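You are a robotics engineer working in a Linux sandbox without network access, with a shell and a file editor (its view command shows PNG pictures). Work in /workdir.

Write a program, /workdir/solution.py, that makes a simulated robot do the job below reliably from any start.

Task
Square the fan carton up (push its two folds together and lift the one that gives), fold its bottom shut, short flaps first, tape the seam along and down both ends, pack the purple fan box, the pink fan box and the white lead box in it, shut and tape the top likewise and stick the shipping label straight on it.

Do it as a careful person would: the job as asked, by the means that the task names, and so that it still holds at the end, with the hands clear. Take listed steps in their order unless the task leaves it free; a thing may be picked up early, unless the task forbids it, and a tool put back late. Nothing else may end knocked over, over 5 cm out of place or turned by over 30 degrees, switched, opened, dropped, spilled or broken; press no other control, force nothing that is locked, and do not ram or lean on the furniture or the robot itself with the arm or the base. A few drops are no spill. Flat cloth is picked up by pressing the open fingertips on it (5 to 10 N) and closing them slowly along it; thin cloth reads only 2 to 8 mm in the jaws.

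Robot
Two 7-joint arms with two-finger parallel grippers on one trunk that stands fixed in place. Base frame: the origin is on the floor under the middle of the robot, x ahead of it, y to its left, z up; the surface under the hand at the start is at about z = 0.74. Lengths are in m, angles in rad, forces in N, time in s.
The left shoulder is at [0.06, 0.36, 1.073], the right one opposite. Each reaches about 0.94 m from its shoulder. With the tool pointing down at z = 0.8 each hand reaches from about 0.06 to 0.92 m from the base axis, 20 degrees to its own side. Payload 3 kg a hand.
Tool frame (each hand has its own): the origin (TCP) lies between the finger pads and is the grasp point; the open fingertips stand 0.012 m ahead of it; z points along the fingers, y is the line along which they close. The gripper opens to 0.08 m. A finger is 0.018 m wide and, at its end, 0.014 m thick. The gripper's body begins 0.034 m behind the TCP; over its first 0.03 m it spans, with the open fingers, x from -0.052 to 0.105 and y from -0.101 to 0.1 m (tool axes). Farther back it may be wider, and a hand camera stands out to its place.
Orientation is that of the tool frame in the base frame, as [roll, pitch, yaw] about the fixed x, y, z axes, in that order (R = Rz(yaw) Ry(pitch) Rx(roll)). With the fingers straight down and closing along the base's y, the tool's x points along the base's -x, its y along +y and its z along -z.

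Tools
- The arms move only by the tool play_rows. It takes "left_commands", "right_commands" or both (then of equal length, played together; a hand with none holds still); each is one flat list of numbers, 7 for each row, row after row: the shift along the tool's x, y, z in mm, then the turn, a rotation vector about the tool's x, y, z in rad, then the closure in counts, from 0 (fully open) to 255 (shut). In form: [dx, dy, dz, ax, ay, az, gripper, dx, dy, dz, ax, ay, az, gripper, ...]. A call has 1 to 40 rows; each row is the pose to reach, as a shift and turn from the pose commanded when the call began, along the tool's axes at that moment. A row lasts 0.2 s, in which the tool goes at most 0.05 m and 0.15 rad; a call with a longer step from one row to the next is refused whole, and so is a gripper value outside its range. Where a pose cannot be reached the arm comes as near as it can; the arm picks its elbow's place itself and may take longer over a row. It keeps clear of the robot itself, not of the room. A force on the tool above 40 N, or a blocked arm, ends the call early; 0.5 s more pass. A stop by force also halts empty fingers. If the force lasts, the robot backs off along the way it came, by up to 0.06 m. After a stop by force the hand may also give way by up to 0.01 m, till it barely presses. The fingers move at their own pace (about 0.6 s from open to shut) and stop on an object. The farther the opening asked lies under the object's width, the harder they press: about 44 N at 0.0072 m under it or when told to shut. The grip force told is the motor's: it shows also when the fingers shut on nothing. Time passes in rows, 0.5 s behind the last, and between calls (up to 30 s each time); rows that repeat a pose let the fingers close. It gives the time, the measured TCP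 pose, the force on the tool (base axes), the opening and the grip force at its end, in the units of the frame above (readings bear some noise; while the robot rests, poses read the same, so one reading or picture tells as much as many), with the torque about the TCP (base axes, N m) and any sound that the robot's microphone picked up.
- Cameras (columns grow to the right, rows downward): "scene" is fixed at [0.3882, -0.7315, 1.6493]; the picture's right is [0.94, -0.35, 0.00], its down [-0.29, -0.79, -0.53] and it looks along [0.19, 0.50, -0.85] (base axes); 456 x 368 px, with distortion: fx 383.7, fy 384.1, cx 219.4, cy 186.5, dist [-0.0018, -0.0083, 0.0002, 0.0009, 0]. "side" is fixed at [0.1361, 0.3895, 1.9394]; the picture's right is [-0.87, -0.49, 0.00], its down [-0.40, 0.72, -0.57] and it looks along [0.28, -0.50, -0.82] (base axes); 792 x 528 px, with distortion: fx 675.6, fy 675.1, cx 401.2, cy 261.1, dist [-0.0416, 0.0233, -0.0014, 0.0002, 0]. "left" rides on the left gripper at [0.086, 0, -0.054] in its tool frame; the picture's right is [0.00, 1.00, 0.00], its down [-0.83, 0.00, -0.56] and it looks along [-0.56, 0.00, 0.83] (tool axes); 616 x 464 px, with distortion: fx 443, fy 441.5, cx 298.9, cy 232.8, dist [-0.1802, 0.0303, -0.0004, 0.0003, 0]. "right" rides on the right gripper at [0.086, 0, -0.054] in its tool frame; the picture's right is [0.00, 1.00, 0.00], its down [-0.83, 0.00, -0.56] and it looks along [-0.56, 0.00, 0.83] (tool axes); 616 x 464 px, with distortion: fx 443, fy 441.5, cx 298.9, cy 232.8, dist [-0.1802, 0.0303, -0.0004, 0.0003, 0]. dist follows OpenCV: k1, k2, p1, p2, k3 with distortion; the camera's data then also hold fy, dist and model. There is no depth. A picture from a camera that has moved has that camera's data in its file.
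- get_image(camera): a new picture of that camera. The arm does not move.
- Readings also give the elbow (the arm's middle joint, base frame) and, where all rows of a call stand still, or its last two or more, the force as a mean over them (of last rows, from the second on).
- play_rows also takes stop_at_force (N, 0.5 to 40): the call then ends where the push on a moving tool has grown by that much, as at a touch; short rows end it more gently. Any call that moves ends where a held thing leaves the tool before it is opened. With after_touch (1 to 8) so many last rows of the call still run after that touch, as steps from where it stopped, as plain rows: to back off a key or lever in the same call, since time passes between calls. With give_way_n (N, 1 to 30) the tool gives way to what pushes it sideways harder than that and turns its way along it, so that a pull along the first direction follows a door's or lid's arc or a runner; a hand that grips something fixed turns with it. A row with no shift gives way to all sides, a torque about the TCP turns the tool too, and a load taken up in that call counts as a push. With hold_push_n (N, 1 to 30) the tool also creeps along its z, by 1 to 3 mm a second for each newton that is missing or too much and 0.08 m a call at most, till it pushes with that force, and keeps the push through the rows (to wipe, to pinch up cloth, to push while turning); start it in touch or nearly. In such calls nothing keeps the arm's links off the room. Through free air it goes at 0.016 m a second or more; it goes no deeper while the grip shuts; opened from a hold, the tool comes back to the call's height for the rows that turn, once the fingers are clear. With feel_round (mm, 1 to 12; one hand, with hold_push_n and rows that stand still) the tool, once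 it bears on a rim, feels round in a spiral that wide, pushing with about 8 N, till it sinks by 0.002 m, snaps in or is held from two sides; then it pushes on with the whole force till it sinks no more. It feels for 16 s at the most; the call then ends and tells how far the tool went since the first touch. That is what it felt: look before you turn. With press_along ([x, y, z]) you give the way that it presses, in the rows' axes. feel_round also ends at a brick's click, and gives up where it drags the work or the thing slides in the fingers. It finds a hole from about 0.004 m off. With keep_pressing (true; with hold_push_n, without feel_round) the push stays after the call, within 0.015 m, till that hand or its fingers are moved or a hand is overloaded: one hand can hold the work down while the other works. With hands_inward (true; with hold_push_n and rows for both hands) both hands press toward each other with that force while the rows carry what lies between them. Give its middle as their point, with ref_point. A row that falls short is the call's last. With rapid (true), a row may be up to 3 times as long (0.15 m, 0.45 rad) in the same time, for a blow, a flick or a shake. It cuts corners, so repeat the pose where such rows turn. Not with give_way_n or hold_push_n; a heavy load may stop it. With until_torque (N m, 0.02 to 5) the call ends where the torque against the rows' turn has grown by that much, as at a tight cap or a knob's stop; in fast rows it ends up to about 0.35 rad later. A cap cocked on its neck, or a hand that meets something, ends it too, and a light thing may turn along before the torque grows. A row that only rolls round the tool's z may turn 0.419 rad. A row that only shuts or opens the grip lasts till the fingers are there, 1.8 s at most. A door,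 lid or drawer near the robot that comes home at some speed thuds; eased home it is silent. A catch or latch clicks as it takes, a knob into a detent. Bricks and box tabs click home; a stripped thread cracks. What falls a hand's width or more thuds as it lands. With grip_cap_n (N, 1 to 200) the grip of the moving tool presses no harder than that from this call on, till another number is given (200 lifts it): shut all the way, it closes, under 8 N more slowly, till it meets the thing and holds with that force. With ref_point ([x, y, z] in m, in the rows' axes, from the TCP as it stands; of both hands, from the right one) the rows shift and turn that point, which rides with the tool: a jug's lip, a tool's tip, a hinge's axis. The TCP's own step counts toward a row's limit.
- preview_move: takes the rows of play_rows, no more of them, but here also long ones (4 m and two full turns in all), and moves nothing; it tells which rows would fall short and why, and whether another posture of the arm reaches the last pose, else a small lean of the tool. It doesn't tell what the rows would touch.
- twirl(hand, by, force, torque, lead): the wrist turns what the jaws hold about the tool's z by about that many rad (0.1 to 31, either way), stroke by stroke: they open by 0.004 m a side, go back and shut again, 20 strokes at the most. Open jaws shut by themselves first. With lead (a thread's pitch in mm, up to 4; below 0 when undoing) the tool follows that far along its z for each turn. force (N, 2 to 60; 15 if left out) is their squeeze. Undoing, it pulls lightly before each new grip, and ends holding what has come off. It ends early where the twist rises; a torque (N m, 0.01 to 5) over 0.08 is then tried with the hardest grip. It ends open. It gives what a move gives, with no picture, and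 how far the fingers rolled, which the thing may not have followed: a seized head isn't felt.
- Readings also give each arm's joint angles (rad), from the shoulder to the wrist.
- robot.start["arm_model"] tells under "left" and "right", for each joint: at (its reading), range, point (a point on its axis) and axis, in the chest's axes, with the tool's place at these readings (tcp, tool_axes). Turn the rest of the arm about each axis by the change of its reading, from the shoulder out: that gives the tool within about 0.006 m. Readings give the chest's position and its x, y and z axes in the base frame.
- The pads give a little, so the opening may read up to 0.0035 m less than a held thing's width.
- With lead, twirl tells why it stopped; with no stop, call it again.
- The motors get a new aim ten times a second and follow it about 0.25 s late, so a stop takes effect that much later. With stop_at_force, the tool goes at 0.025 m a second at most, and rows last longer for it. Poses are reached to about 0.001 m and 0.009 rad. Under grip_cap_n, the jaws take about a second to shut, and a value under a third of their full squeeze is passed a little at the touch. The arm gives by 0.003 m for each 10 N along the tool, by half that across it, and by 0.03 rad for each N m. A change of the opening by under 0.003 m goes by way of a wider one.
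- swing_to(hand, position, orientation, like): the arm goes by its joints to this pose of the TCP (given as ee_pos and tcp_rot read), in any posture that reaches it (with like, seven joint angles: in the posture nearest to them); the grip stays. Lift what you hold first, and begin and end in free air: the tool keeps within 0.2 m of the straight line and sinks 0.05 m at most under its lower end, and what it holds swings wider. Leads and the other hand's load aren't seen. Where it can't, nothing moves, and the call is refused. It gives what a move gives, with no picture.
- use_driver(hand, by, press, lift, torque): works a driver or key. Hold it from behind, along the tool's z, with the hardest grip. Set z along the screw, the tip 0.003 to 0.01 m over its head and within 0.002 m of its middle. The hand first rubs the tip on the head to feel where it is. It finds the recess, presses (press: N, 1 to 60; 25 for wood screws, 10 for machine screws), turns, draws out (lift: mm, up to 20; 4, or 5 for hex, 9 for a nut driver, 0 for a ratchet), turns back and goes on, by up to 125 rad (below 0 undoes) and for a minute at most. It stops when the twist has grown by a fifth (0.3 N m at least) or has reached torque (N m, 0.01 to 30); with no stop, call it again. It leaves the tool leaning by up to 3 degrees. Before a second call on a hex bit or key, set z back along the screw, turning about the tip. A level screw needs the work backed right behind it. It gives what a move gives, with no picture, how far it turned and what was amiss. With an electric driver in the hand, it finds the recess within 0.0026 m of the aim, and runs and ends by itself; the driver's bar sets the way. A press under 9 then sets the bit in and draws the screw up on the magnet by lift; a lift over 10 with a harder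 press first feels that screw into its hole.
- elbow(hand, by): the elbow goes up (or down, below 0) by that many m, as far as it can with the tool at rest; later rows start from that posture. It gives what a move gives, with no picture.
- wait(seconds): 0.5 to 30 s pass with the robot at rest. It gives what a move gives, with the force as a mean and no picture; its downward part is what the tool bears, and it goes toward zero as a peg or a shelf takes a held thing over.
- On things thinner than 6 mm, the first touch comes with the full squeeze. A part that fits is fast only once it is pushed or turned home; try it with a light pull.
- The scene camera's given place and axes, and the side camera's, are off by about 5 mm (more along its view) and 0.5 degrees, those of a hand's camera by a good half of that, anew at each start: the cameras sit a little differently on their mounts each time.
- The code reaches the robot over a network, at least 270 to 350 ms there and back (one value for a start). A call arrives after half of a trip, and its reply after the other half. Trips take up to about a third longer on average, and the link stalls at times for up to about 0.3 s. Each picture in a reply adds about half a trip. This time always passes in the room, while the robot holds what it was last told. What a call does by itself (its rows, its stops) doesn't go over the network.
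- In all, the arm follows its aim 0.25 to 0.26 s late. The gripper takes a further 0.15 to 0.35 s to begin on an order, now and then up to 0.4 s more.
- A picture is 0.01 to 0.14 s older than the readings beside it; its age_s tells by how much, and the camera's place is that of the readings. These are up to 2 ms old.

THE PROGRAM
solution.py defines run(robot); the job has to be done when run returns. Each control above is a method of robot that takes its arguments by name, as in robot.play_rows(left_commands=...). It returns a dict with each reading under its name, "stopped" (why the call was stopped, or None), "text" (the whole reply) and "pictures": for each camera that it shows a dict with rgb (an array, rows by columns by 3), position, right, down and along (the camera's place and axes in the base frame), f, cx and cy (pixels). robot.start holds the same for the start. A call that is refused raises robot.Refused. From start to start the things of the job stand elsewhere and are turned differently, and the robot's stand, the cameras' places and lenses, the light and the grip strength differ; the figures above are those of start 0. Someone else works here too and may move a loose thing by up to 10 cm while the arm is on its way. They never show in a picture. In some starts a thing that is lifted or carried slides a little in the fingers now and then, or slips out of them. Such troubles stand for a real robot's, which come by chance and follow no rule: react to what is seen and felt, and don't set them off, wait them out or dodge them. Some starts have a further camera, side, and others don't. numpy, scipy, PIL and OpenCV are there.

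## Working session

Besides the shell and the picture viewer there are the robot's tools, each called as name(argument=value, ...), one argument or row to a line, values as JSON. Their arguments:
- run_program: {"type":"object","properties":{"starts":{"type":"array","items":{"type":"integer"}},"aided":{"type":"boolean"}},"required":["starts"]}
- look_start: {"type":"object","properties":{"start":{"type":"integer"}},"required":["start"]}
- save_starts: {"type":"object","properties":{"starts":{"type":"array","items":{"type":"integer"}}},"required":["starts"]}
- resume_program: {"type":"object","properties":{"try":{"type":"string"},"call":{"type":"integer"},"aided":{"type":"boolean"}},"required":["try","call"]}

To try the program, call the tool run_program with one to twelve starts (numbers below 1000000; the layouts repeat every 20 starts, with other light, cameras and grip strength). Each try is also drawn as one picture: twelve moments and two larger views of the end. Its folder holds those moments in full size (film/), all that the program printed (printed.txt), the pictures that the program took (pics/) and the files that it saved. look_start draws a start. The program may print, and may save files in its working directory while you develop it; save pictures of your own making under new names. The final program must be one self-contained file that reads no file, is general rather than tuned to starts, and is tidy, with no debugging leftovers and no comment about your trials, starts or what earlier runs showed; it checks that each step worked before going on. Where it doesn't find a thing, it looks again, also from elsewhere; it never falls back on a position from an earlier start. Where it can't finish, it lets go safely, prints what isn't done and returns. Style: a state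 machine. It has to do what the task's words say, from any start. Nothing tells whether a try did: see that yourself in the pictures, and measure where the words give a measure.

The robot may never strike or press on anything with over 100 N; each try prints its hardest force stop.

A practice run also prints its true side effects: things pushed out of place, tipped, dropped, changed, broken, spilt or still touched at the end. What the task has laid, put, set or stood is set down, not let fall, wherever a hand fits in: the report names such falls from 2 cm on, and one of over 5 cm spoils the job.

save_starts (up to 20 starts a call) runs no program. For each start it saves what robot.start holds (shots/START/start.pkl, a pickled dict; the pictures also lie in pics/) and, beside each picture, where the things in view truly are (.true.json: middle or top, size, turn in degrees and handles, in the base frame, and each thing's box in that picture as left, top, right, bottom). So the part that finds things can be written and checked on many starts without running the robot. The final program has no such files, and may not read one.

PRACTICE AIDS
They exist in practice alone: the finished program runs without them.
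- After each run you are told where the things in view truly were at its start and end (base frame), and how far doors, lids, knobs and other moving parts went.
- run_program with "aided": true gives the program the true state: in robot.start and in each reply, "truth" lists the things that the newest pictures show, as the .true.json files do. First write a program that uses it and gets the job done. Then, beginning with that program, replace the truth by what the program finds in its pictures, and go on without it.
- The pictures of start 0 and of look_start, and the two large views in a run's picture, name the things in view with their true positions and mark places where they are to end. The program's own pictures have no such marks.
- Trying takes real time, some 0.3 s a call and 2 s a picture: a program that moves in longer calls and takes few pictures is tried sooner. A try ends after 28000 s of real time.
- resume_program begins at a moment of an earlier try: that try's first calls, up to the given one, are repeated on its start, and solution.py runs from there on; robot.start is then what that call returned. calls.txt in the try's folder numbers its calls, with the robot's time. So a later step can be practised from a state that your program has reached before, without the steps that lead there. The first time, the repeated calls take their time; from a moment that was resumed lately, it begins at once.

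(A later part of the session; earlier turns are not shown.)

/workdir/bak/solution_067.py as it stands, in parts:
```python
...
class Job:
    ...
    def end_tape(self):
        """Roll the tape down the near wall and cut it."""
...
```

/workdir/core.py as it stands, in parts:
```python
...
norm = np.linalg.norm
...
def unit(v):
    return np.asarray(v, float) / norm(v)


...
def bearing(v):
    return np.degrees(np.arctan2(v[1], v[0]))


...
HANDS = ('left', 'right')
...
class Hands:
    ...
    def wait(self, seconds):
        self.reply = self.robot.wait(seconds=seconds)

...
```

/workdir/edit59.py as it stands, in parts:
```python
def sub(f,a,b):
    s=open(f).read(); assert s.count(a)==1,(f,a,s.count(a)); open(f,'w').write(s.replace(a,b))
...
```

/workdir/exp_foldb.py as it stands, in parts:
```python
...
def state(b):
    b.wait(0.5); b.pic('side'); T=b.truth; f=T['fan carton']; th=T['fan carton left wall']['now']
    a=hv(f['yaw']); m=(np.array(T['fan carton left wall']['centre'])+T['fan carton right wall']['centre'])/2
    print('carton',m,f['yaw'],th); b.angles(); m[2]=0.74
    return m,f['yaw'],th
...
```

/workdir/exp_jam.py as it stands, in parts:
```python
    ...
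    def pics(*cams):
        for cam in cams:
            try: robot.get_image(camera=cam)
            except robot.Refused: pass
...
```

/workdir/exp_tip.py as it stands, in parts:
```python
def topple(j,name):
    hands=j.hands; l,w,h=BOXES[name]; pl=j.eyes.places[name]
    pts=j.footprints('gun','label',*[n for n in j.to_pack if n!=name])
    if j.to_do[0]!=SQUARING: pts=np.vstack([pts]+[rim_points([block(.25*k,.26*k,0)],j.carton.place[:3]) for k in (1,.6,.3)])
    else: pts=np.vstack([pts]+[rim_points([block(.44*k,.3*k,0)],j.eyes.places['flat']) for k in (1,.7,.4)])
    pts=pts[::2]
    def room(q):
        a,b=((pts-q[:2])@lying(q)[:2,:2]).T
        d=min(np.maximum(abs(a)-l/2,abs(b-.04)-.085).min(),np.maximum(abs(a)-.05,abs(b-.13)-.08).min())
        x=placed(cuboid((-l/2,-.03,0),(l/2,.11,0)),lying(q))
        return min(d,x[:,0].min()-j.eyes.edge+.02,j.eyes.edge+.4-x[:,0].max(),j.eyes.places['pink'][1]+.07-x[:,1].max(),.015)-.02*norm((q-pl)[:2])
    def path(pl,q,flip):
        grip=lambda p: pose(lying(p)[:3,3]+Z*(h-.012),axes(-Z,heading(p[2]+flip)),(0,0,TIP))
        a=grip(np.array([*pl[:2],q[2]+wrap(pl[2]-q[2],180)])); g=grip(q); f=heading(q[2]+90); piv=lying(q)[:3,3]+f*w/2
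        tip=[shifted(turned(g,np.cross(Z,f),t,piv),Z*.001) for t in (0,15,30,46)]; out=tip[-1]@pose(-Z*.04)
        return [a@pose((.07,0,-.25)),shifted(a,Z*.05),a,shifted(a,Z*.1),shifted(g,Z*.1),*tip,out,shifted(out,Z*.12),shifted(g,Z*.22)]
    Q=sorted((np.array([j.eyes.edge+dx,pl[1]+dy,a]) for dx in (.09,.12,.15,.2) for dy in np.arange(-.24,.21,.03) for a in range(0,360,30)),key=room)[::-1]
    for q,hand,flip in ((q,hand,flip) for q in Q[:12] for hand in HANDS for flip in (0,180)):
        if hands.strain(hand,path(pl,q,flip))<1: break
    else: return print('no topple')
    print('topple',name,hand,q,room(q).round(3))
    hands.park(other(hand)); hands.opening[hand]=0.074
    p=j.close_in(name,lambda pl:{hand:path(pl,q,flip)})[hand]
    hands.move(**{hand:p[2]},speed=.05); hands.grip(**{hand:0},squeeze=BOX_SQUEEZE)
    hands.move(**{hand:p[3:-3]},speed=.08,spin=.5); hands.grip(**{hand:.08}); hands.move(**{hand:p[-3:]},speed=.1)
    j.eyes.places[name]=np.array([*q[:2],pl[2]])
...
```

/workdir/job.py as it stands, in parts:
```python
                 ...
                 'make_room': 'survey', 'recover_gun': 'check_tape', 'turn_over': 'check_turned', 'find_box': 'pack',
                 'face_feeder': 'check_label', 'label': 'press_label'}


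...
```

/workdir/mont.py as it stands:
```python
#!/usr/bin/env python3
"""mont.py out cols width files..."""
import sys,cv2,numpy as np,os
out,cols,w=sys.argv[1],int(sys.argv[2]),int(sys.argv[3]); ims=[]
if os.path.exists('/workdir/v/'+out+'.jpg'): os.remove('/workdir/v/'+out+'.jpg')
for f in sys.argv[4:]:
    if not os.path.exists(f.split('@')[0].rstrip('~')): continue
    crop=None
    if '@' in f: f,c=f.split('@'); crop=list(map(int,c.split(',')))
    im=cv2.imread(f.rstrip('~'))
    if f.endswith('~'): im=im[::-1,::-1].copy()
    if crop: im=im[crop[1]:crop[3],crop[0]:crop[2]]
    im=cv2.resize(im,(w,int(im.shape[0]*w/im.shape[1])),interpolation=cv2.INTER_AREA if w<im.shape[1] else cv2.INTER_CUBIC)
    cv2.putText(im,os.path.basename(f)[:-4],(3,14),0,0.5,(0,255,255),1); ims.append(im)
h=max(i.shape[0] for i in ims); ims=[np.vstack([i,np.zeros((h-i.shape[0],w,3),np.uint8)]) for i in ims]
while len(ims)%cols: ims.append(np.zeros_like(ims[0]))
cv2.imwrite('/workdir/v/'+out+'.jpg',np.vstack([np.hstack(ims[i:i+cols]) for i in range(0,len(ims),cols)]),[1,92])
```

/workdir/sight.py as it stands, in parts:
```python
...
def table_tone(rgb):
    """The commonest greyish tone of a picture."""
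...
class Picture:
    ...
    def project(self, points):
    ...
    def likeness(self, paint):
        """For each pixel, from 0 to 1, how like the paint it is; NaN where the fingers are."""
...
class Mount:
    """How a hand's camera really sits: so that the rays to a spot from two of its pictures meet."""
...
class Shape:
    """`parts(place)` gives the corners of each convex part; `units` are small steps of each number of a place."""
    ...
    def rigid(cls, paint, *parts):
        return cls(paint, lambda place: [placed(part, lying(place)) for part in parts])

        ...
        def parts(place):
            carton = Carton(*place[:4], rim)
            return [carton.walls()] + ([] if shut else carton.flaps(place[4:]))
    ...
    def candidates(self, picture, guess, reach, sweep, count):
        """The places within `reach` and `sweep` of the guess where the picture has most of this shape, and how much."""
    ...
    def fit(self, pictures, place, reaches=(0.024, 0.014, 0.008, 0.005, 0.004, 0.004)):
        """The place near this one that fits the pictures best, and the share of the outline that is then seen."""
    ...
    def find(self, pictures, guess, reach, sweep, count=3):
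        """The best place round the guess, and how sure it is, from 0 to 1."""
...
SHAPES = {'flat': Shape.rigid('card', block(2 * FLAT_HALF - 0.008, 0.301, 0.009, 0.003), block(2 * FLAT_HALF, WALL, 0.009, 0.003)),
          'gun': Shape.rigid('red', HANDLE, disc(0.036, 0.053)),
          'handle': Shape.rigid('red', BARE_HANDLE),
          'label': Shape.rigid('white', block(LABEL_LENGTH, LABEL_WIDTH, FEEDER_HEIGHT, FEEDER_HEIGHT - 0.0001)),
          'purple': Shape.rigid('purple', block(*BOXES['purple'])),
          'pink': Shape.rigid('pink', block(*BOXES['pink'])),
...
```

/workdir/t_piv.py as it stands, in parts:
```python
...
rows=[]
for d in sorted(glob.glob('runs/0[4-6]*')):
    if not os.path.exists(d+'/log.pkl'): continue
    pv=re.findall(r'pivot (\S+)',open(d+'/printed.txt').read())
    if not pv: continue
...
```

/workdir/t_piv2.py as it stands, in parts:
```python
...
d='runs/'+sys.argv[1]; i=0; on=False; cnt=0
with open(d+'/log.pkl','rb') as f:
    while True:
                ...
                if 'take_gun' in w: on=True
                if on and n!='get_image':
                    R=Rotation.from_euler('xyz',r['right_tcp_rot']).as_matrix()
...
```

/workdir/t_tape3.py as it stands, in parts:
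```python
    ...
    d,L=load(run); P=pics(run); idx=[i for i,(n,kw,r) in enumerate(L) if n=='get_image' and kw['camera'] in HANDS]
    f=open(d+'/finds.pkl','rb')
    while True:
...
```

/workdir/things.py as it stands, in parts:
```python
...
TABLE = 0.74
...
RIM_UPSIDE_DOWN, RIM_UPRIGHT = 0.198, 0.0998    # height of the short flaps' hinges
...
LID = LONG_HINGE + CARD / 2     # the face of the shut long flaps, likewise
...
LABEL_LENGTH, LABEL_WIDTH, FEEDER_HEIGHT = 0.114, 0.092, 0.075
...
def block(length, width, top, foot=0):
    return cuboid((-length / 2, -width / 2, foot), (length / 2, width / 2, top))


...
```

```bash
cd /workdir && ls runs/067_start502/pics | grep png | sed -n 32,39p | tr '\n' ' '; P=runs/067_start502/pics; python3 mont.py m 3 400 $(ls $P/*.png | sed -n 35,39p) $P/326_left.png $P/336_right.png $P/368_right.png $P/399_right.png
```

```text
270_right.png 274_right.png 276_right.png 288_left.png 289_right.png 297_left.png 304_right.png 306_right.png 
```

View /workdir/v/m.jpg

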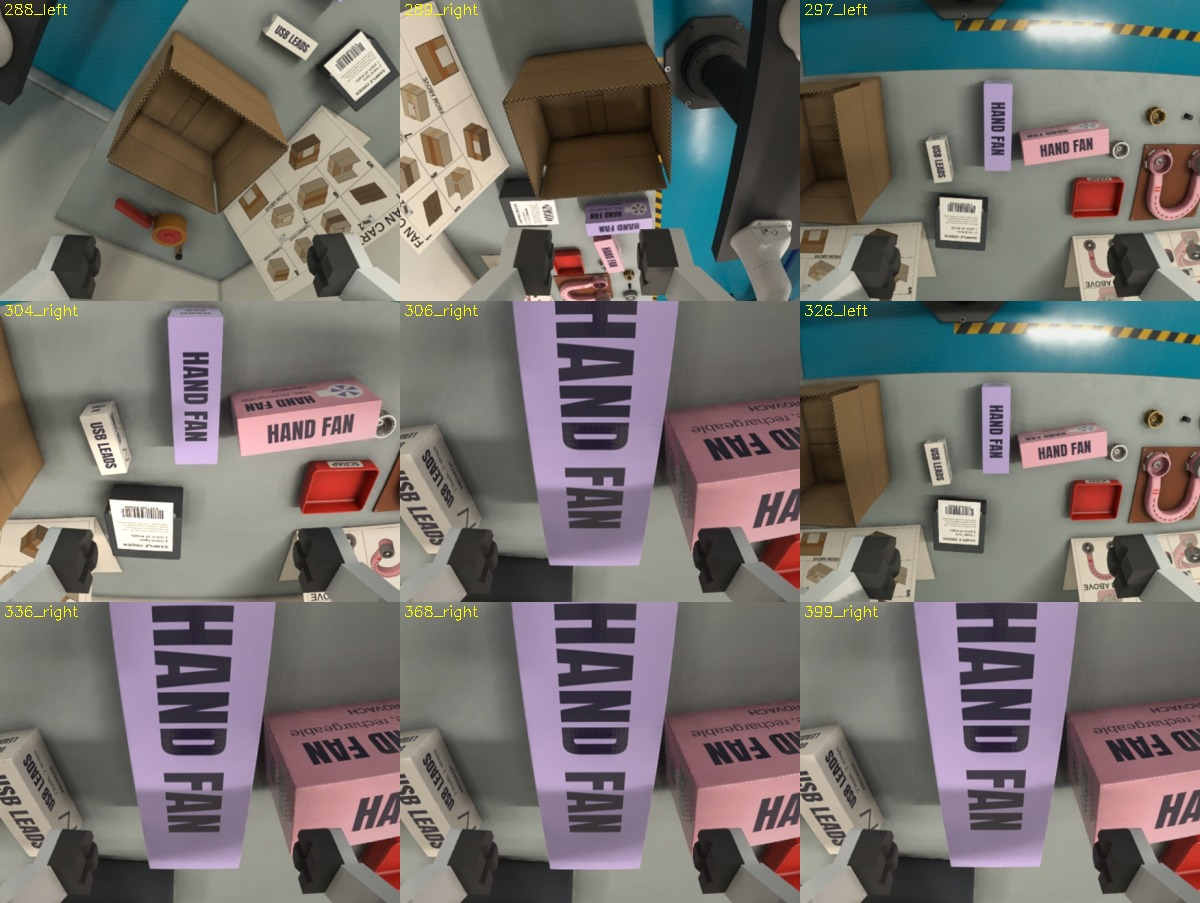

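```bash
cd /workdir
P=runs/067_start500/pics; ls $P | grep png | sed -n 38,64p | tr '\n' ' '; python3 mont.py m 4 330 $(ls $P/*.png | sed -n 41,56p); echo; ls runs/067_start503/pics | grep png | sed -n 44,66p | tr '\n' ' '; ls runs/067_start503/film
```

```text
316_right.png 321_right.png 330_left.png 331_right.png 339_left.png 346_right.png 350_right.png 355_right.png 359_right.png 368_left.png 369_right.png 377_left.png 384_right.png 386_right.png 399_left.png 400_right.png 416_left.png 417_right.png 459_right.png 463_right.png 465_right.png 468_right.png 476_right.png 537_left.png 538_right.png 545_right.png 549_right.png 
366_left.png 367_right.png 374_right.png 376_right.png 389_left.png 390_right.png 406_left.png 407_right.png 449_right.png 453_right.png 455_right.png 458_right.png 467_right.png 513_right.png 517_right.png 521_right.png 523_right.png 527_right.png 536_right.png 540_right.png 544_right.png 546_right.png 549_right.png 00_0s.png
01_49s.png
02_98s.png
03_168s.png
04_237s.png
05_362s.png
06_505s.png
07_747s.png
08_875s.png
09_1079s.png
10_1259s.png
11_1535s.png
```

View /workdir/v/m.jpg

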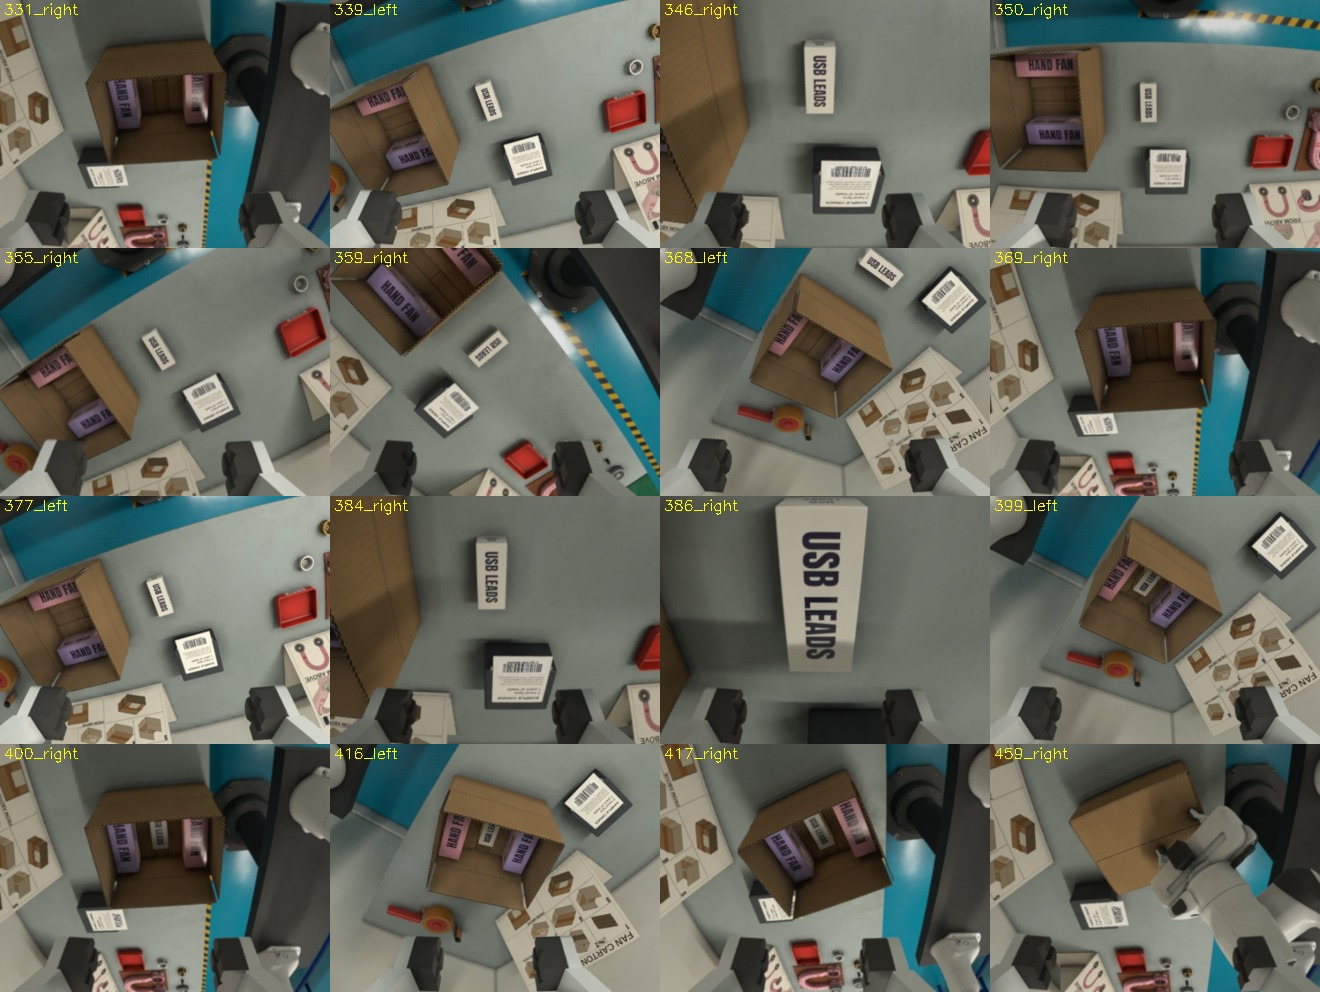

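```bash
cd /workdir && sed -n 1,60p sight.py; grep -n "^class Shape" sight.py; sed -n '/^class Shape/,/^TIPPED_SHAPES/p' sight.py; sed -n 1,14p t_check.py
```

```text
# ---------------------------------------------------------------------------
# Seeing. A thing is a few convex parts of one paint; it is found by fitting their outline to pictures.
# ---------------------------------------------------------------------------

LENS = np.array([0.086, 0, -0.054])     # a hand's camera, in the tool's frame
LENS_TILT = 34.2                        # between the fingers and its axis
FREE_TILT = 28                          # between the fingers and the middle of its free view
# Red over green and blue over green, as logarithms and against the table's; and how far they may be off.
PAINTS = {'card': (0.34, -0.46, 0.29), 'tape': (0.46, -0.66, 0.19), 'red': (1.0, -0.08, 0.42),
          'purple': (0.13, 0.26, 0.13), 'pink': (0.32, 0.09, 0.14), 'white': (0.05, -0.02, 0.14), 'floor': (-1.7, 0.2, 1.25)}


def watching(target, side, height, tilt):
    """The pose from which a hand's camera looks at a point, from `height` above it and `tilt` towards `side`."""
    return pose(target + (Z + side * np.tan(np.radians(tilt))) * height, leaning(side, tilt - FREE_TILT, side), LENS)


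def tones(rgb):
    red, green, blue = cv2.split(np.log(cv2.GaussianBlur(rgb.astype(np.float32), (0, 0), 0.9) + 4))
    return np.dstack([red - green, blue - green, green])


def table_tone(rgb):
    """The commonest greyish tone of a picture."""
    tone = tones(rgb).reshape(-1, 3)
    middle = np.array([-0.03, -0.04, np.median(tone[:, 2])])
    for spread in (0.25, 0.12, 0.06):
        near = (norm(tone[:, :2] - middle[:2], axis=1) < spread) & (abs(tone[:, 2] - middle[2]) < 0.5)
        middle = np.median(tone[near], axis=0)
    return middle


class Picture:
    def __init__(self, data, mount, grey, gap):
        self.told = pose(data['position'], np.column_stack([data['right'], data['down'], data['along']]))
        self.mount = mount
        self.focus, self.centre = np.array([data['f'], data['fy']]), np.array([data['cx'], data['cy']])
        self.lens = data['dist']
        self.tone = (tones(data['rgb']) - grey).astype(np.float32)
        self.grey, self.brightest = grey, np.log(259) - grey[2]
        self.free = np.ones(self.tone.shape[:2], np.float32)
        tool = pose(self.eye, rotation(self.turn[:, 0], LENS_TILT) @ axes(self.turn[:, 2], -self.turn[:, 1]), LENS)
        for side in (-1, 1):
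            finger = [(x, side * (gap / 2 + y), z) for x in (-0.012, 0.012)
                      for y, z in ((-0.002, TIP + 0.002), (0.016, TIP + 0.002), (0.028, -0.02), (0.028, -0.034), (-0.002, -0.034))]
            cv2.fillConvexPoly(self.free, cv2.convexHull(self.project(placed(finger, tool)).astype(np.int32)), 0)
        self.plain = cv2.cvtColor(data['rgb'], cv2.COLOR_RGB2GRAY)

    @property
    def eye(self):
        return (self.told @ self.mount.correction)[:3, 3]

    @property
    def turn(self):
        return (self.told @ self.mount.correction)[:3, :3]

    def landmarks(self):
        """The rays to the picture's telling spots, in the camera's axes, and what each spot looks like."""
171:class Shape:
class Shape:
    """`parts(place)` gives the corners of each convex part; `units` are small steps of each number of a place."""

    def __init__(self, paint, parts, units=(0.001, 0.001, 0.5)):
        self.paint, self.parts, self.units = paint, parts, np.array(units)

    @classmethod
    def rigid(cls, paint, *parts):
        return cls(paint, lambda place: [placed(part, lying(place)) for part in parts])

    @classmethod
    def carton(cls, rim, shut):
        """Its place is x, y, direction and corner, and then how far each flap leans in, unless they are shut."""
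        def parts(place):
            carton = Carton(*place[:4], rim)
            return [carton.walls()] + ([] if shut else carton.flaps(place[4:]))
        return cls('card', parts, (0.001, 0.001, 0.5, 0.5) + (() if shut else (0.5,) * 4))

    def candidates(self, picture, guess, reach, sweep, count):
        """The places within `reach` and `sweep` of the guess where the picture has most of this shape, and how much."""
        top = np.vstack(self.parts(guess))[:, 2].max()
        size = norm(picture.cast(np.vstack(self.parts(guess)), top)[:, :2] - guess[:2], axis=1).max()
        step = max(0.004, size / 40)
        half = int(size / step) + 6
        view, grid = picture.plan_view(self.paint, top, guess[:2] - reach - half * step, guess[:2] + reach + half * step, step)
        without_print = binary_fill_holes(cv2.morphologyEx(np.nan_to_num(view), cv2.MORPH_CLOSE, np.ones((3, 3))) > 0.5)
        seen = np.isfinite(view).astype(np.float32)
        view = seen * (without_print - np.float32(0.4))

        def mean_under(mask):
            total, share = (cv2.matchTemplate(image, mask / mask.sum(), cv2.TM_CCORR) for image in (view, seen))
            return total / np.maximum(share, 0.5)

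        found = []
        for turn in np.arange(-sweep, sweep + 1, 5):
            place = np.array([*guess[:2], guess[2] + turn, *guess[3:]])
            body = np.zeros((2 * half + 1,) * 2, np.float32)
            for part in self.parts(place):
                shadow = (picture.cast(part, top)[:, :2] - guess[:2])[:, ::-1] / step + half
                cv2.fillConvexPoly(body, cv2.convexHull(shadow.round().astype(np.int32)), 1)
            match = mean_under(body) - mean_under(cv2.dilate(body, np.ones((7, 7))) - body)
            for i, j in np.argwhere((match == cv2.dilate(match, np.ones((9, 9)))) & (match > 0.3)):
                found.append((np.array([*grid[i + half, j + half, :2], *place[2:]]), match[i, j]))
        best = []
        for place, match in sorted(found, key=lambda entry: -entry[1]):
            if len(best) < count and all(norm((place - other)[:3] / [0.02, 0.02, 15]) > 1 for other, _ in best):
                best.append((place, match))
        return best

    def fit(self, pictures, place, reaches=(0.024, 0.014, 0.008, 0.005, 0.004, 0.004)):
        """The place near this one that fits the pictures best, and the share of the outline that is then seen."""
        place = np.array(place, float)
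        likenesses = [picture.likeness(self.paint) for picture in pictures]
        for reach in reaches:
            parts = self.parts(place)
            corners = np.vstack(parts)
            nudged = np.array([np.vstack(self.parts(place + nudge)) - corners for nudge in np.diag(self.units)])
            slopes, misses, strengths = [], [], []
            for picture, likeness in zip(pictures, likenesses):
                weights, outward = picture.outline(parts)
                points = weights @ corners
                step = norm(points - picture.eye, axis=1).mean() / picture.focus[0] / 2     # half a pixel
                offsets = np.arange(-int(reach / step) - 4, int(reach / step) + 5) * step
                across = picture.sample(likeness, points[:, None] + outward[:, None] * offsets[:, None])
                seen = np.isfinite(across[:, len(offsets) // 2])
                offsets = offsets[4:-4]
                drop = np.clip(np.nan_to_num(across[:, :-8] - across[:, 8:]), 0, 1) ** 2
                best = (drop * np.exp(-(offsets / reach) ** 2)).argmax(1)
                drop *= abs(np.arange(len(offsets)) - best[:, None]) <= 4
                misses.append((drop @ offsets / (drop.sum(1) + 1e-9))[seen])
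                strengths.append(np.clip(drop.max(1) * 4, 0, 1)[seen])
                slopes.append(((weights @ nudged) * outward).sum(2).T[seen])
            slopes, misses, strengths = np.vstack(slopes), np.hstack(misses), np.hstack(strengths)
            change = np.zeros(len(place))
            for _ in range(5):
                trust = strengths / (1 + ((misses - slopes @ change) / (reach / 2)) ** 2) ** 2
                change = np.linalg.solve(slopes.T * trust @ slopes + 1e-7 * np.eye(len(place)), slopes.T * trust @ misses)
            place += change * self.units
        return place, (strengths * (abs(misses - slopes @ change) < 0.003)).sum() / max(len(misses), 25)

    def find(self, pictures, guess, reach, sweep, count=3):
        """The best place round the guess, and how sure it is, from 0 to 1."""
        best = (None, 0)
        for picture in pictures:
            for place, match in self.candidates(picture, np.array(guess, float), np.array(reach), sweep, count):
                place, seen = self.fit([picture], place)
                best = max(best, (place, np.sqrt(seen * match)), key=lambda entry: entry[1])
        return best if best[0] is None else (self.fit(pictures, best[0], (0.008, 0.005, 0.005))[0], best[1])


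SHAPES = {'flat': Shape.rigid('card', block(2 * FLAT_HALF - 0.008, 0.301, 0.009, 0.003), block(2 * FLAT_HALF, WALL, 0.009, 0.003)),
          'gun': Shape.rigid('red', HANDLE, disc(0.036, 0.053)),
          'handle': Shape.rigid('red', BARE_HANDLE),
          'label': Shape.rigid('white', block(LABEL_LENGTH, LABEL_WIDTH, FEEDER_HEIGHT, FEEDER_HEIGHT - 0.0001)),
          'purple': Shape.rigid('purple', block(*BOXES['purple'])),
          'pink': Shape.rigid('pink', block(*BOXES['pink'])),
          'white': Shape.rigid('white', block(*BOXES['white'], BOXES['white'][2] - 0.0001))}
TIPPED_SHAPES = {name: Shape.rigid(name, block(length, height, width))      # of the boxes that look different on their sides
"""t_check.py RUN.. : unfolded (near wall | lid | far wall) views of both seams and of the end, from pics/ alone -> v/chk.jpg"""
import sys,glob,json
for f in ('core.py','things.py','sight.py'): exec(open('/workdir/'+f).read())
def load(f):
    d=json.load(open(f[:-3]+'json')); d['rgb']=cv2.imread(f)[...,::-1].copy(); return d
def pic(d,grey): p=Picture(d,Mount(),grey,0.08); p.rgb=d['rgb']; return p
S=.001
def view(p,pts): return cv2.remap(p.rgb,*np.moveaxis(p.project(pts).astype(np.float32),-1,0),cv2.INTER_CUBIC)
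def norm_(im): return np.clip((im.astype(float)/np.median(im[...,1])-1)*170+110,0,255).astype(np.uint8)
def fit(P,rim):
    aims=[p.cast(np.array([p.eye+rotation(p.turn[:,0],0)@p.turn[:,2]]),TABLE+rim)[0] for p in P]
    pl,s=Shape.carton(rim,True).find(P,[*np.mean(aims,0)[:2],210,90],.15,40); return Carton(*pl,rim)
rows=[]
for run in sys.argv[1:]:
```

```bash
cd /workdir && export OMP_NUM_THREADS=1 OPENBLAS_NUM_THREADS=1 && sed -n '/def likeness/,/def plan_view/p' sight.py | head -24; cat > t_w.py <<'E'
import sys,glob,json
for f in ('core.py','things.py','sight.py'): exec(open('/workdir/'+f).read())
np.set_printoptions(precision=3,suppress=True)
def load(f):
    d=json.load(open(f[:-3]+'json')); d['rgb']=cv2.imread(f)[...,::-1].copy(); return d
D='runs/067_start500/pics/'; grey={h:table_tone(load(sorted(glob.glob(D+'*%s.png'%h))[1])['rgb']) for h in HANDS}
out=[]
for n in ('339_left','346_right','350_right','355_right','359_right','384_right'):
    d=load(D+n+'.png'); p=Picture(d,Mount(),grey[n[4:]],.06); S=SHAPES['white']
    c=S.candidates(p,np.array([.5,-.07,180]),np.array(.13),40,1)[0]; pl,seen=S.fit([p],c[0]); print(n,pl,'match %.2f seen %.2f'%(c[1],seen),'sure %.2f'%np.sqrt(c[1]*seen))
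    u,v=p.project(np.array([[*pl[:2],TABLE+.04]]))[0].astype(int); L=np.dstack([(p.likeness('white')*255).astype(np.uint8)]*3)
    q=(p.project(S.parts(pl)[0][4:])-[u-80,v-80])*1.25
    t=[cv2.resize(im[max(0,v-80):v+80,u-80:u+80],(200,200)) for im in (d['rgb'][...,::-1],L)]
    cv2.polylines(t[1],[cv2.convexHull(q.astype(np.int32))],True,(0,0,255)); out.append(np.vstack(t))
cv2.imwrite('v/m.jpg',np.hstack(out))
E
python3 t_w.py
```

```text
    def likeness(self, paint):
        """For each pixel, from 0 to 1, how like the paint it is; NaN where the fingers are."""
        tint, spread = np.array(PAINTS[paint][:2]), PAINTS[paint][2]
        if paint in ('pink', 'purple'):     # pale tints fade where the light is more than the camera can take
            faded = np.clip(self.brightest - self.tone[..., 2:] - self.grey[:2], 0.2 * tint, tint)
            tint, spread = faded, spread * np.sqrt(norm(faded, axis=2) / norm(tint))
        alike = 1 / (1 + (norm(self.tone[..., :2] - tint, axis=2) / spread) ** 6)
        if paint == 'white':
            alike *= np.clip(self.tone[..., 2] / min(self.brightest, 0.32) * 1.28 - 0.28, 0, 1)
        return np.where(self.free > 0, alike, np.nan).astype(np.float32)

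    def sample(self, image, points):
        pixels = self.project(points).astype(np.float32)
        return cv2.remap(image, pixels[..., 0], pixels[..., 1], cv2.INTER_LINEAR, borderValue=np.nan)

    def share(self, paint, points):
        """How much of these points shows the paint."""
        seen = self.sample(self.likeness(paint), np.array([points]))
        return np.nan_to_num(seen).sum() / max(np.isfinite(seen).sum(), 0.3 * len(points))

    def tape_on(self, points, side):
        """For each of these points on card, whether its tone differs from that of the card to both sides of it."""
        tone = self.sample(np.where(self.free[..., None] > 0, self.tone, np.nan),
                           points[:, None] + side * np.array([[-0.05], [-0.044], [0.044], [0.05], [-0.012], [-0.004], [0.004], [0.012]]))
339_left [  0.493  -0.091 181.201] match 0.84 seen 1.00 sure 0.92
346_right [  0.444  -0.155 170.766] match 0.59 seen 0.08 sure 0.22
350_right [  0.397  -0.15  180.111] match 0.45 seen 0.23 sure 0.33
355_right [  0.398  -0.144 180.827] match 0.49 seen 0.24 sure 0.34
359_right [  0.403  -0.158 182.609] match 0.50 seen 0.25 sure 0.35
384_right [  0.498  -0.094 181.086] match 0.88 seen 0.85 sure 0.87/workdir/t_w.py:11: RuntimeWarning: invalid value encountered in cast
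  u,v=p.project(np.array([[*pl[:2],TABLE+.04]]))[0].astype(int); L=np.dstack([(p.likeness('white')*255).astype(np.uint8)]*3)
```

View /workdir/v/m.jpg

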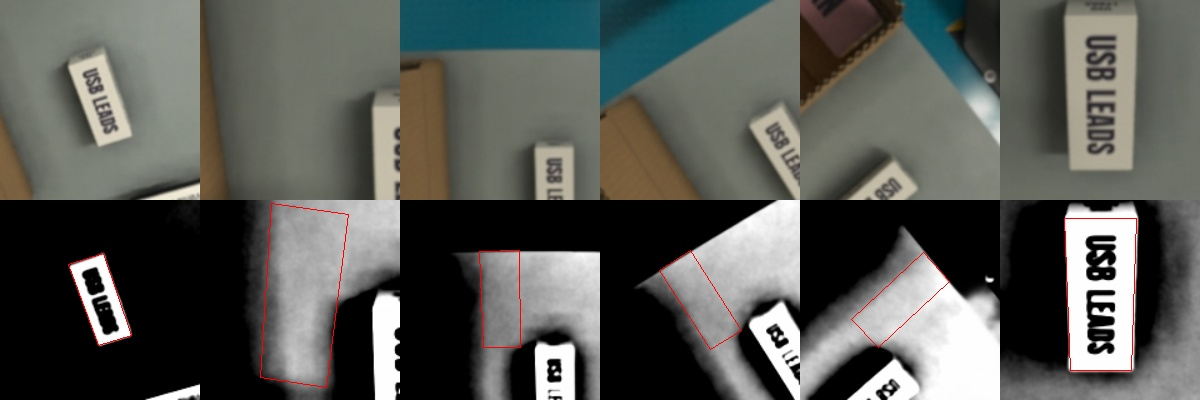

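```bash
cd /workdir && export OMP_NUM_THREADS=1 OPENBLAS_NUM_THREADS=1 && cat > t_w2.py <<'E'
import sys,glob,json,pickle,os,warnings; warnings.simplefilter('ignore')
for f in ('core.py','things.py','sight.py'): exec(open('/workdir/'+f).read())
np.set_printoptions(precision=2,suppress=True,linewidth=170)
def load(f):
    d=json.load(open(f[:-3]+'json')); d['rgb']=cv2.imread(f)[...,::-1].copy(); return d
def items(fn):
    with open(fn,'rb') as f:
        while True:
            try: yield pickle.load(f)
            except Exception: return
def level(p): return np.median(p.tone[norm(p.tone[...,:2],axis=2)<.06,2])
def both(d,grey,gap,name,place,close):
    o=[]; p=Picture(d,Mount(),grey,gap); L=level(p)
    for l in (0,np.clip(L,0,.25),np.clip(L,-.25,.25)):
        p=Picture(d,Mount(),grey+Z*l,gap)
        pl,s=SHAPES[name].fit([p],place,(.012,.008,.005)) if close else SHAPES[name].find([p],place,.13,20)
        o.append(0 if pl is None or norm((pl-place)[:2])>.015 else s)
    return [L]+o
def one(D):
    grey={}; pics={}; out=[]; gap={}
    for i,(n,kw,r) in enumerate(items(D+'/log.pkl')):
        if n=='get_image':
            h=kw['camera']; d=pickle.loads(r)['pictures'][h]
            if h in HANDS: grey.setdefault(h,table_tone(d['rgb'])); pics[i]=(d,h,[w[0] for w in kw['where']])
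    for n,fn,name,guess,(pl,s),_ in items(D+'/finds.pkl'):
        if name in('white','label') and s>.75 and n in pics and 'close_in' in pics[n][2]:
            for k in (n,n+2):
                if k in pics: d,h,_=pics[k]; out.append((name,k>n,both(d,grey[h],.06 if name=='white' else .032,name,pl,k>n),D[5:]))
    return out
from multiprocessing import Pool
R=sum(Pool(2).map(one,[d for d in glob.glob('runs/0[4-6]*') if os.path.exists(d+'/finds.pkl')]),[])
D='runs/067_start500/pics/'; g=table_tone(load(sorted(glob.glob(D+'*right.png'))[1])['rgb'])
for n in ('346','350','355','359','384'): print(n,np.array(both(load(D+n+'_right.png'),g,.06,'white',np.array([.498,-.091,181]),0)))
for name in('white','label'):
    for c in(0,1):
        S=[r for r in R if r[:2]==(name,c)]; A=np.array([r[2] for r in S]); print(name,c,len(A),'min',A.min(0),'mean',A.mean(0),'max',A.max(0))
        for r in S:
            if min(r[2][1:])<(.6 if c else .82): print('   ',r[3],np.array(r[2]))
E
time timeout 550 python3 t_w2.py
```

```text
multiprocessing.pool.RemoteTraceback: 
"""
Traceback (most recent call last):
  File "/workdir/t_w2.py", line 21, in one
    for i,(n,kw,r) in enumerate(items(D+'/log.pkl')):
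                      ~~~~~~~~~^^^^^^^^^^^^^^^^^^^^^
  File "/workdir/t_w2.py", line 7, in items
    with open(fn,'rb') as f:
         ~~~~^^^^^^^^^
FileNotFoundError: [Errno 2] No such file or directory: 'runs/051_start100/log.pkl'
"""

The above exception was the direct cause of the following exception:

Traceback (most recent call last):
  File "/workdir/t_w2.py", line 31, in <module>
    R=sum(Pool(2).map(one,[d for d in glob.glob('runs/0[4-6]*') if os.path.exists(d+'/finds.pkl')]),[])
          ~~~~~~~~~~~^^^^^^^^^^^^^^^^^^^^^^^^^^^^^^^^^^^^^^^^^^^^^^^^^^^^^^^^^^^^^^^^^^^^^^^^^^^^^^
FileNotFoundError: [Errno 2] No such file or directory: 'runs/051_start100/log.pkl'

real	0m25.162s
user	0m45.920s
sys	0m2.966s
```

```bash
cd /workdir && export OMP_NUM_THREADS=1 OPENBLAS_NUM_THREADS=1 && python3 - <<'E'
from edit59 import sub
sub('t_w2.py',"from multiprocessing import Pool","""def two(D):
    F=sorted(glob.glob(D+'/pics/*_left.png')+glob.glob(D+'/pics/*_right.png')); F=[f for f in F if '/000_' not in f]; grey={}; out=[]
    if len(F)<40: return []
    for a,f in zip([None]+F,F):
        h=f.split('_')[-1][:-4]; j=json.load(open(f[:-3]+'json'))
        if h not in grey: grey[h]=table_tone(load(f)['rgb'])
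        if .885<j['position'][2]<.895 and abs(j['along'][2]+.827)<.02:
            d=load(f); p=Picture(d,Mount(),grey[h],.06)
            if np.nanmean(p.likeness('red'))>.03: continue
            u=unit(np.array(j['along'])*[1,1,0]); pl=np.array([*(j['position']+u*.066)[:2],bearing(u)])
            out+=[('white',1,both(d,grey[h],.06,'white',pl,1),D[5:]),('white',0,both(load(a),grey[h],.06,'white',pl,0),D[5:])]
    return out
from multiprocessing import Pool""")
sub('t_w2.py',"if os.path.exists(d+'/finds.pkl')]),[])","if os.path.exists(d+'/finds.pkl') and os.path.exists(d+'/log.pkl')]),[])\nR=[r for r in R if r[0]=='label']+sum(Pool(2).map(two,glob.glob('runs/0[56]*')),[])")
E
time timeout 550 python3 t_w2.py
```

```text
346 [0.3  0.   0.95 0.95]
350 [0.25 0.   0.93 0.93]
355 [0.26 0.   0.96 0.96]
359 [0.27 0.   0.96 0.96]
384 [0.17 0.87 0.94 0.94]
white 0 52 min [-0.73  0.85  0.9   0.84] mean [0.03 0.91 0.93 0.93] max [0.21 0.96 0.97 0.97]
white 1 52 min [-0.37  0.4   0.41  0.41] mean [-0.03  0.9   0.89  0.93] max [0.12 1.   1.   1.  ]
    060_start401 [-0.37  0.48  0.48  0.76]
    067_start501 [-0.31  0.51  0.51  0.85]
    061_start422 [0.04 0.4  0.41 0.41]
    060_start413 [-0.16  0.51  0.51  0.71]Traceback (most recent call last):
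  File "/workdir/t_w2.py", line 49, in <module>
    S=[r for r in R if r[:2]==(name,c)]; A=np.array([r[2] for r in S]); print(name,c,len(A),'min',A.min(0),'mean',A.mean(0),'max',A.max(0))
                                                                                                  ~~~~~^^^
    return umr_minimum(a, axis, None, out, keepdims, initial, where)
ValueError: zero-size array to reduction operation minimum which has no identity

real	1m37.588s
user	2m56.556s
sys	0m6.976s
```

```bash
cd /workdir && export OMP_NUM_THREADS=1 OPENBLAS_NUM_THREADS=1 && cat > t_w3.py <<'E'
exec(open('t_w2.py').read().split('def one')[0])
def two(D):
    if not open(D+'/printed.txt').read().strip().endswith('check_label\nAll done.'): return []
    F=[f for f in sorted(glob.glob(D+'/pics/*_left.png')) if '/000_' not in f]; g=table_tone(load(F[0])['rgb']); out=[]
    d=load(F[0]); p=Picture(d,Mount(),g,.08); 
    for name,gs,re,sw in(('label',(.66,.08,180),(.2,.3),60),('white',(.5,.12,180),(.25,.4),90)):
        pl,s=SHAPES[name].find([p],gs,re,sw)
        if s>.7: out.append((name,2,both(d,g,.08,name,pl,0),D[5:]))
    d=load(F[-3]); p=Picture(d,Mount(),g,.032); pl,s=SHAPES['label'].find([p],(.66,.08,180),(.2,.3),60)
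    if s>.6: out+=[('label',0,both(d,g,.032,'label',pl,0),D[5:]),('label',1,both(load(F[-2]),g,.032,'label',pl,1),D[5:])]
    d=load(F[-1]); p=Picture(d,Mount(),g,.024); pl,s=SHAPES['on'].find([p],(.5,-.13,190),(.15,.15),30)
    if s>.6: out.append(('on',0,both(d,g,.024,'on',pl,0),D[5:]))
    return out
h=RIM_UPRIGHT+LID; SHAPES['on']=Shape.rigid('white', block(LABEL_LENGTH, LABEL_WIDTH, h + 0.0001, h))
from multiprocessing import Pool
R=sum(Pool(2).map(two,glob.glob('runs/0[56]*'),1),[])
for k in sorted({r[:2] for r in R}):
    S=[r for r in R if r[:2]==k]; A=np.array([r[2] for r in S]); print(k,len(A),'min',A.min(0),'mean',A.mean(0),'max',A.max(0)[0])
    for r in S:
        if min(r[2][1:])<(.55 if k[1]==1 else .8) and np.ptp(r[2][1:])>.03: print('   ',r[3],np.array(r[2]))
E
time timeout 550 python3 t_w3.py 2>&1 | tail -30
```

```text
multiprocessing.pool.RemoteTraceback: 
"""
Traceback (most recent call last):
  File "/workdir/t_w3.py", line 4, in two
    F=[f for f in sorted(glob.glob(D+'/pics/*_left.png')) if '/000_' not in f]; g=table_tone(load(F[0])['rgb']); out=[]
                                                                                                  ~^^^
IndexError: list index out of range
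"""

The above exception was the direct cause of the following exception:

Traceback (most recent call last):
  File "/workdir/t_w3.py", line 16, in <module>
    R=sum(Pool(2).map(two,glob.glob('runs/0[56]*'),1),[])
          ~~~~~~~~~~~^^^^^^^^^^^^^^^^^^^^^^^^^^^^^^^^
IndexError: list index out of range
real	0m29.470s
user	0m50.288s
sys	0m5.000s
```

```bash
cd /workdir && export OMP_NUM_THREADS=1 OPENBLAS_NUM_THREADS=1 && sed -i "s|    if not open(D+'/printed.txt')|    if len(glob.glob(D+'/pics/*png'))<40 or not open(D+'/printed.txt')|" t_w3.py; time timeout 550 python3 t_w3.py 2>&1 | tail -30
```

```text
('label', 0) 22 min [-0.21  0.93  0.92  0.92] mean [-0.04  0.95  0.95  0.95] max 0.1859541
('label', 1) 22 min [-0.24  0.96  0.96  0.91] mean [-0.12  0.98  0.98  0.99] max 0.07849693
('label', 2) 22 min [-0.07  0.93  0.93  0.93] mean [-0.04  0.95  0.95  0.95] max -0.01846075
('on', 0) 22 min [-0.3   0.93  0.93  0.94] mean [-0.2   0.95  0.95  0.96] max -0.06933141
('white', 2) 22 min [-0.07  0.72  0.72  0.66] mean [-0.04  0.89  0.89  0.9 ] max -0.01846075
    067_start500 [-0.04  0.72  0.72  0.66]
real	0m30.489s
user	0m52.995s
sys	0m5.173s
```

```bash
cd /workdir && awk '{printf "%s:%s%s ", $1,$2,($4=="play_rows"?"":"/"substr($4,1,3))}' runs/067_start503/calls.txt | tr ' ' '\n' | sed -n 385,462p | tr '\n' ' '; echo; cat runs/067_start503/pics/449_right.json | tr -d ' \n' | cut -c1-200; P=runs/067_start503; python3 mont.py m 3 440 $P/pics/407_right.png $P/pics/449_right.png $P/film/09_1079s.png $P/pics/467_right.png $P/pics/513_right.png $P/film/10_1259s.png
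```

```text
385:967.8 386:969.9 387:971.6 388:973.0 389:974.6 390:976.0 391:977.7 392:981.5 393:984.5/swi 394:986.7 395:987.1/get 396:989.1 397:992.3/swi 398:994.6 399:995.0/get 400:997.6 401:998.0/get 402:1000.3 403:1002.2 404:1002.5/get 405:1005.6 406:1011.0 407:1016.5 408:1017.6 409:1019.5/swi 410:1021.1 411:1024.1 412:1024.5/get 413:1027.5 414:1029.3 415:1030.8 416:1032.2 417:1033.7 418:1035.2 419:1037.2 420:1039.8 421:1041.9 422:1043.6 423:1045.1 424:1046.6 425:1048.1 426:1050.5 427:1052.0 428:1054.3 429:1057.0 430:1058.4 431:1059.9 432:1061.4 433:1062.8 434:1066.6 435:1070.5 436:1076.5 437:1077.8 438:1078.8 439:1081.2 440:1082.2 441:1084.5 442:1087.6 443:1088.7 444:1092.1/swi 445:1095.2 446:1096.9 447:1099.3 448:1101.2 449:1102.5 450:1104.3 451:1106.0 452:1108.9 453:1110.7 454:1111.7 455:1113.2/swi 456:1115.3 457:1115.7/get 458:1117.8 459:1119.0/swi 460:1121.2 461:1121.6/get 462:1124.3 
{"position":[0.4586,-0.5255,1.2591],"right":[-0.9961,0.0878,0.0025],"down":[0.0731,0.8127,0.578],"along":[0.0486,0.5759,-0.816],"f":443.0,"cx":298.9,"cy":232.8,"fy":441.5,"dist":[-0.1802,0.0303,-0.000
```

View /workdir/v/m.jpg

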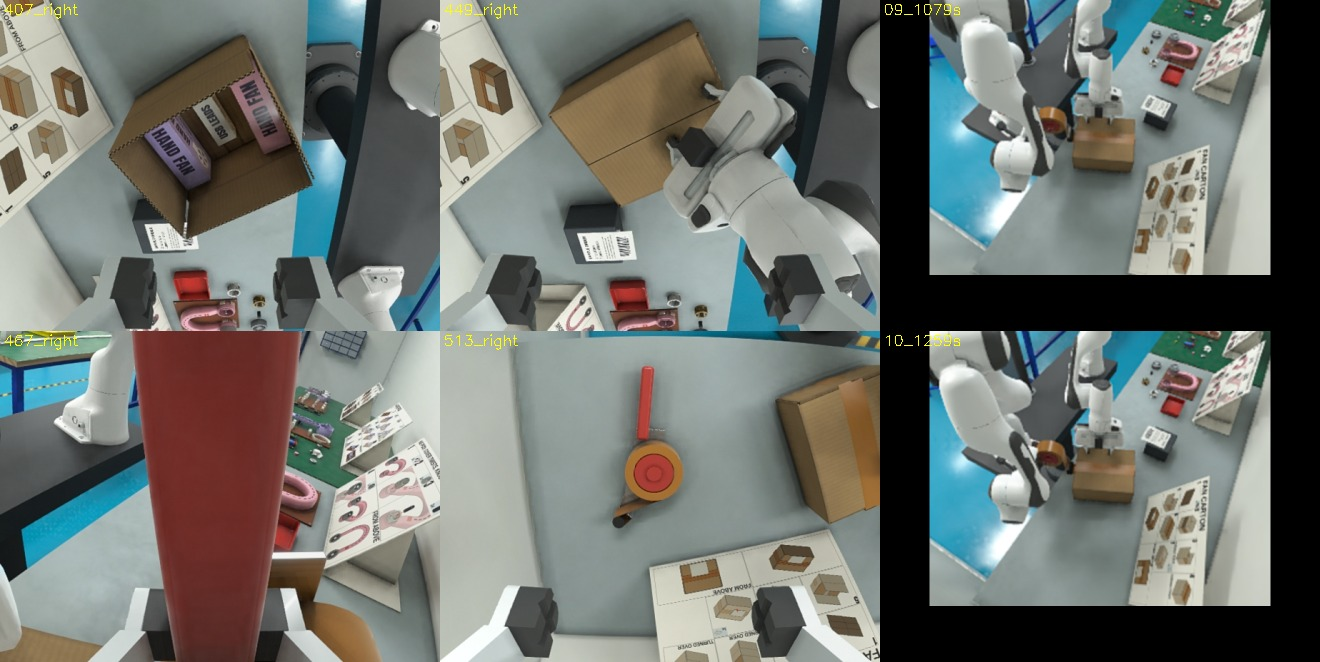

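```bash
cd /workdir && cat > solution.py <<'E'
def run(robot):
    print(robot.start['text'][:1500])
    for c in ('scene','side','left'):
        try: robot.get_image(camera=c)
        except robot.Refused: pass
    print(robot.wait(seconds=1)['text'][:1500])
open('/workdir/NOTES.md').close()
E
awk '{printf "%s:%s%s ", $1,$2,($4=="play_rows"?"":"/"substr($4,1,3))}' runs/067_start503/calls.txt | tr ' ' '\n' | sed -n 518,540p | tr '\n' ' '
```

```text
518:1226.8 519:1228.6 520:1230.1 521:1231.6 522:1233.1 523:1234.6 524:1236.1 525:1239.8 526:1241.3 527:1245.2 528:1251.3 529:1253.2 530:1254.7 531:1256.2 532:1257.6 533:1259.1 534:1260.6 535:1262.1 536:1263.6 537:1265.1 538:1266.6 539:1268.1 540:1269.6 
```

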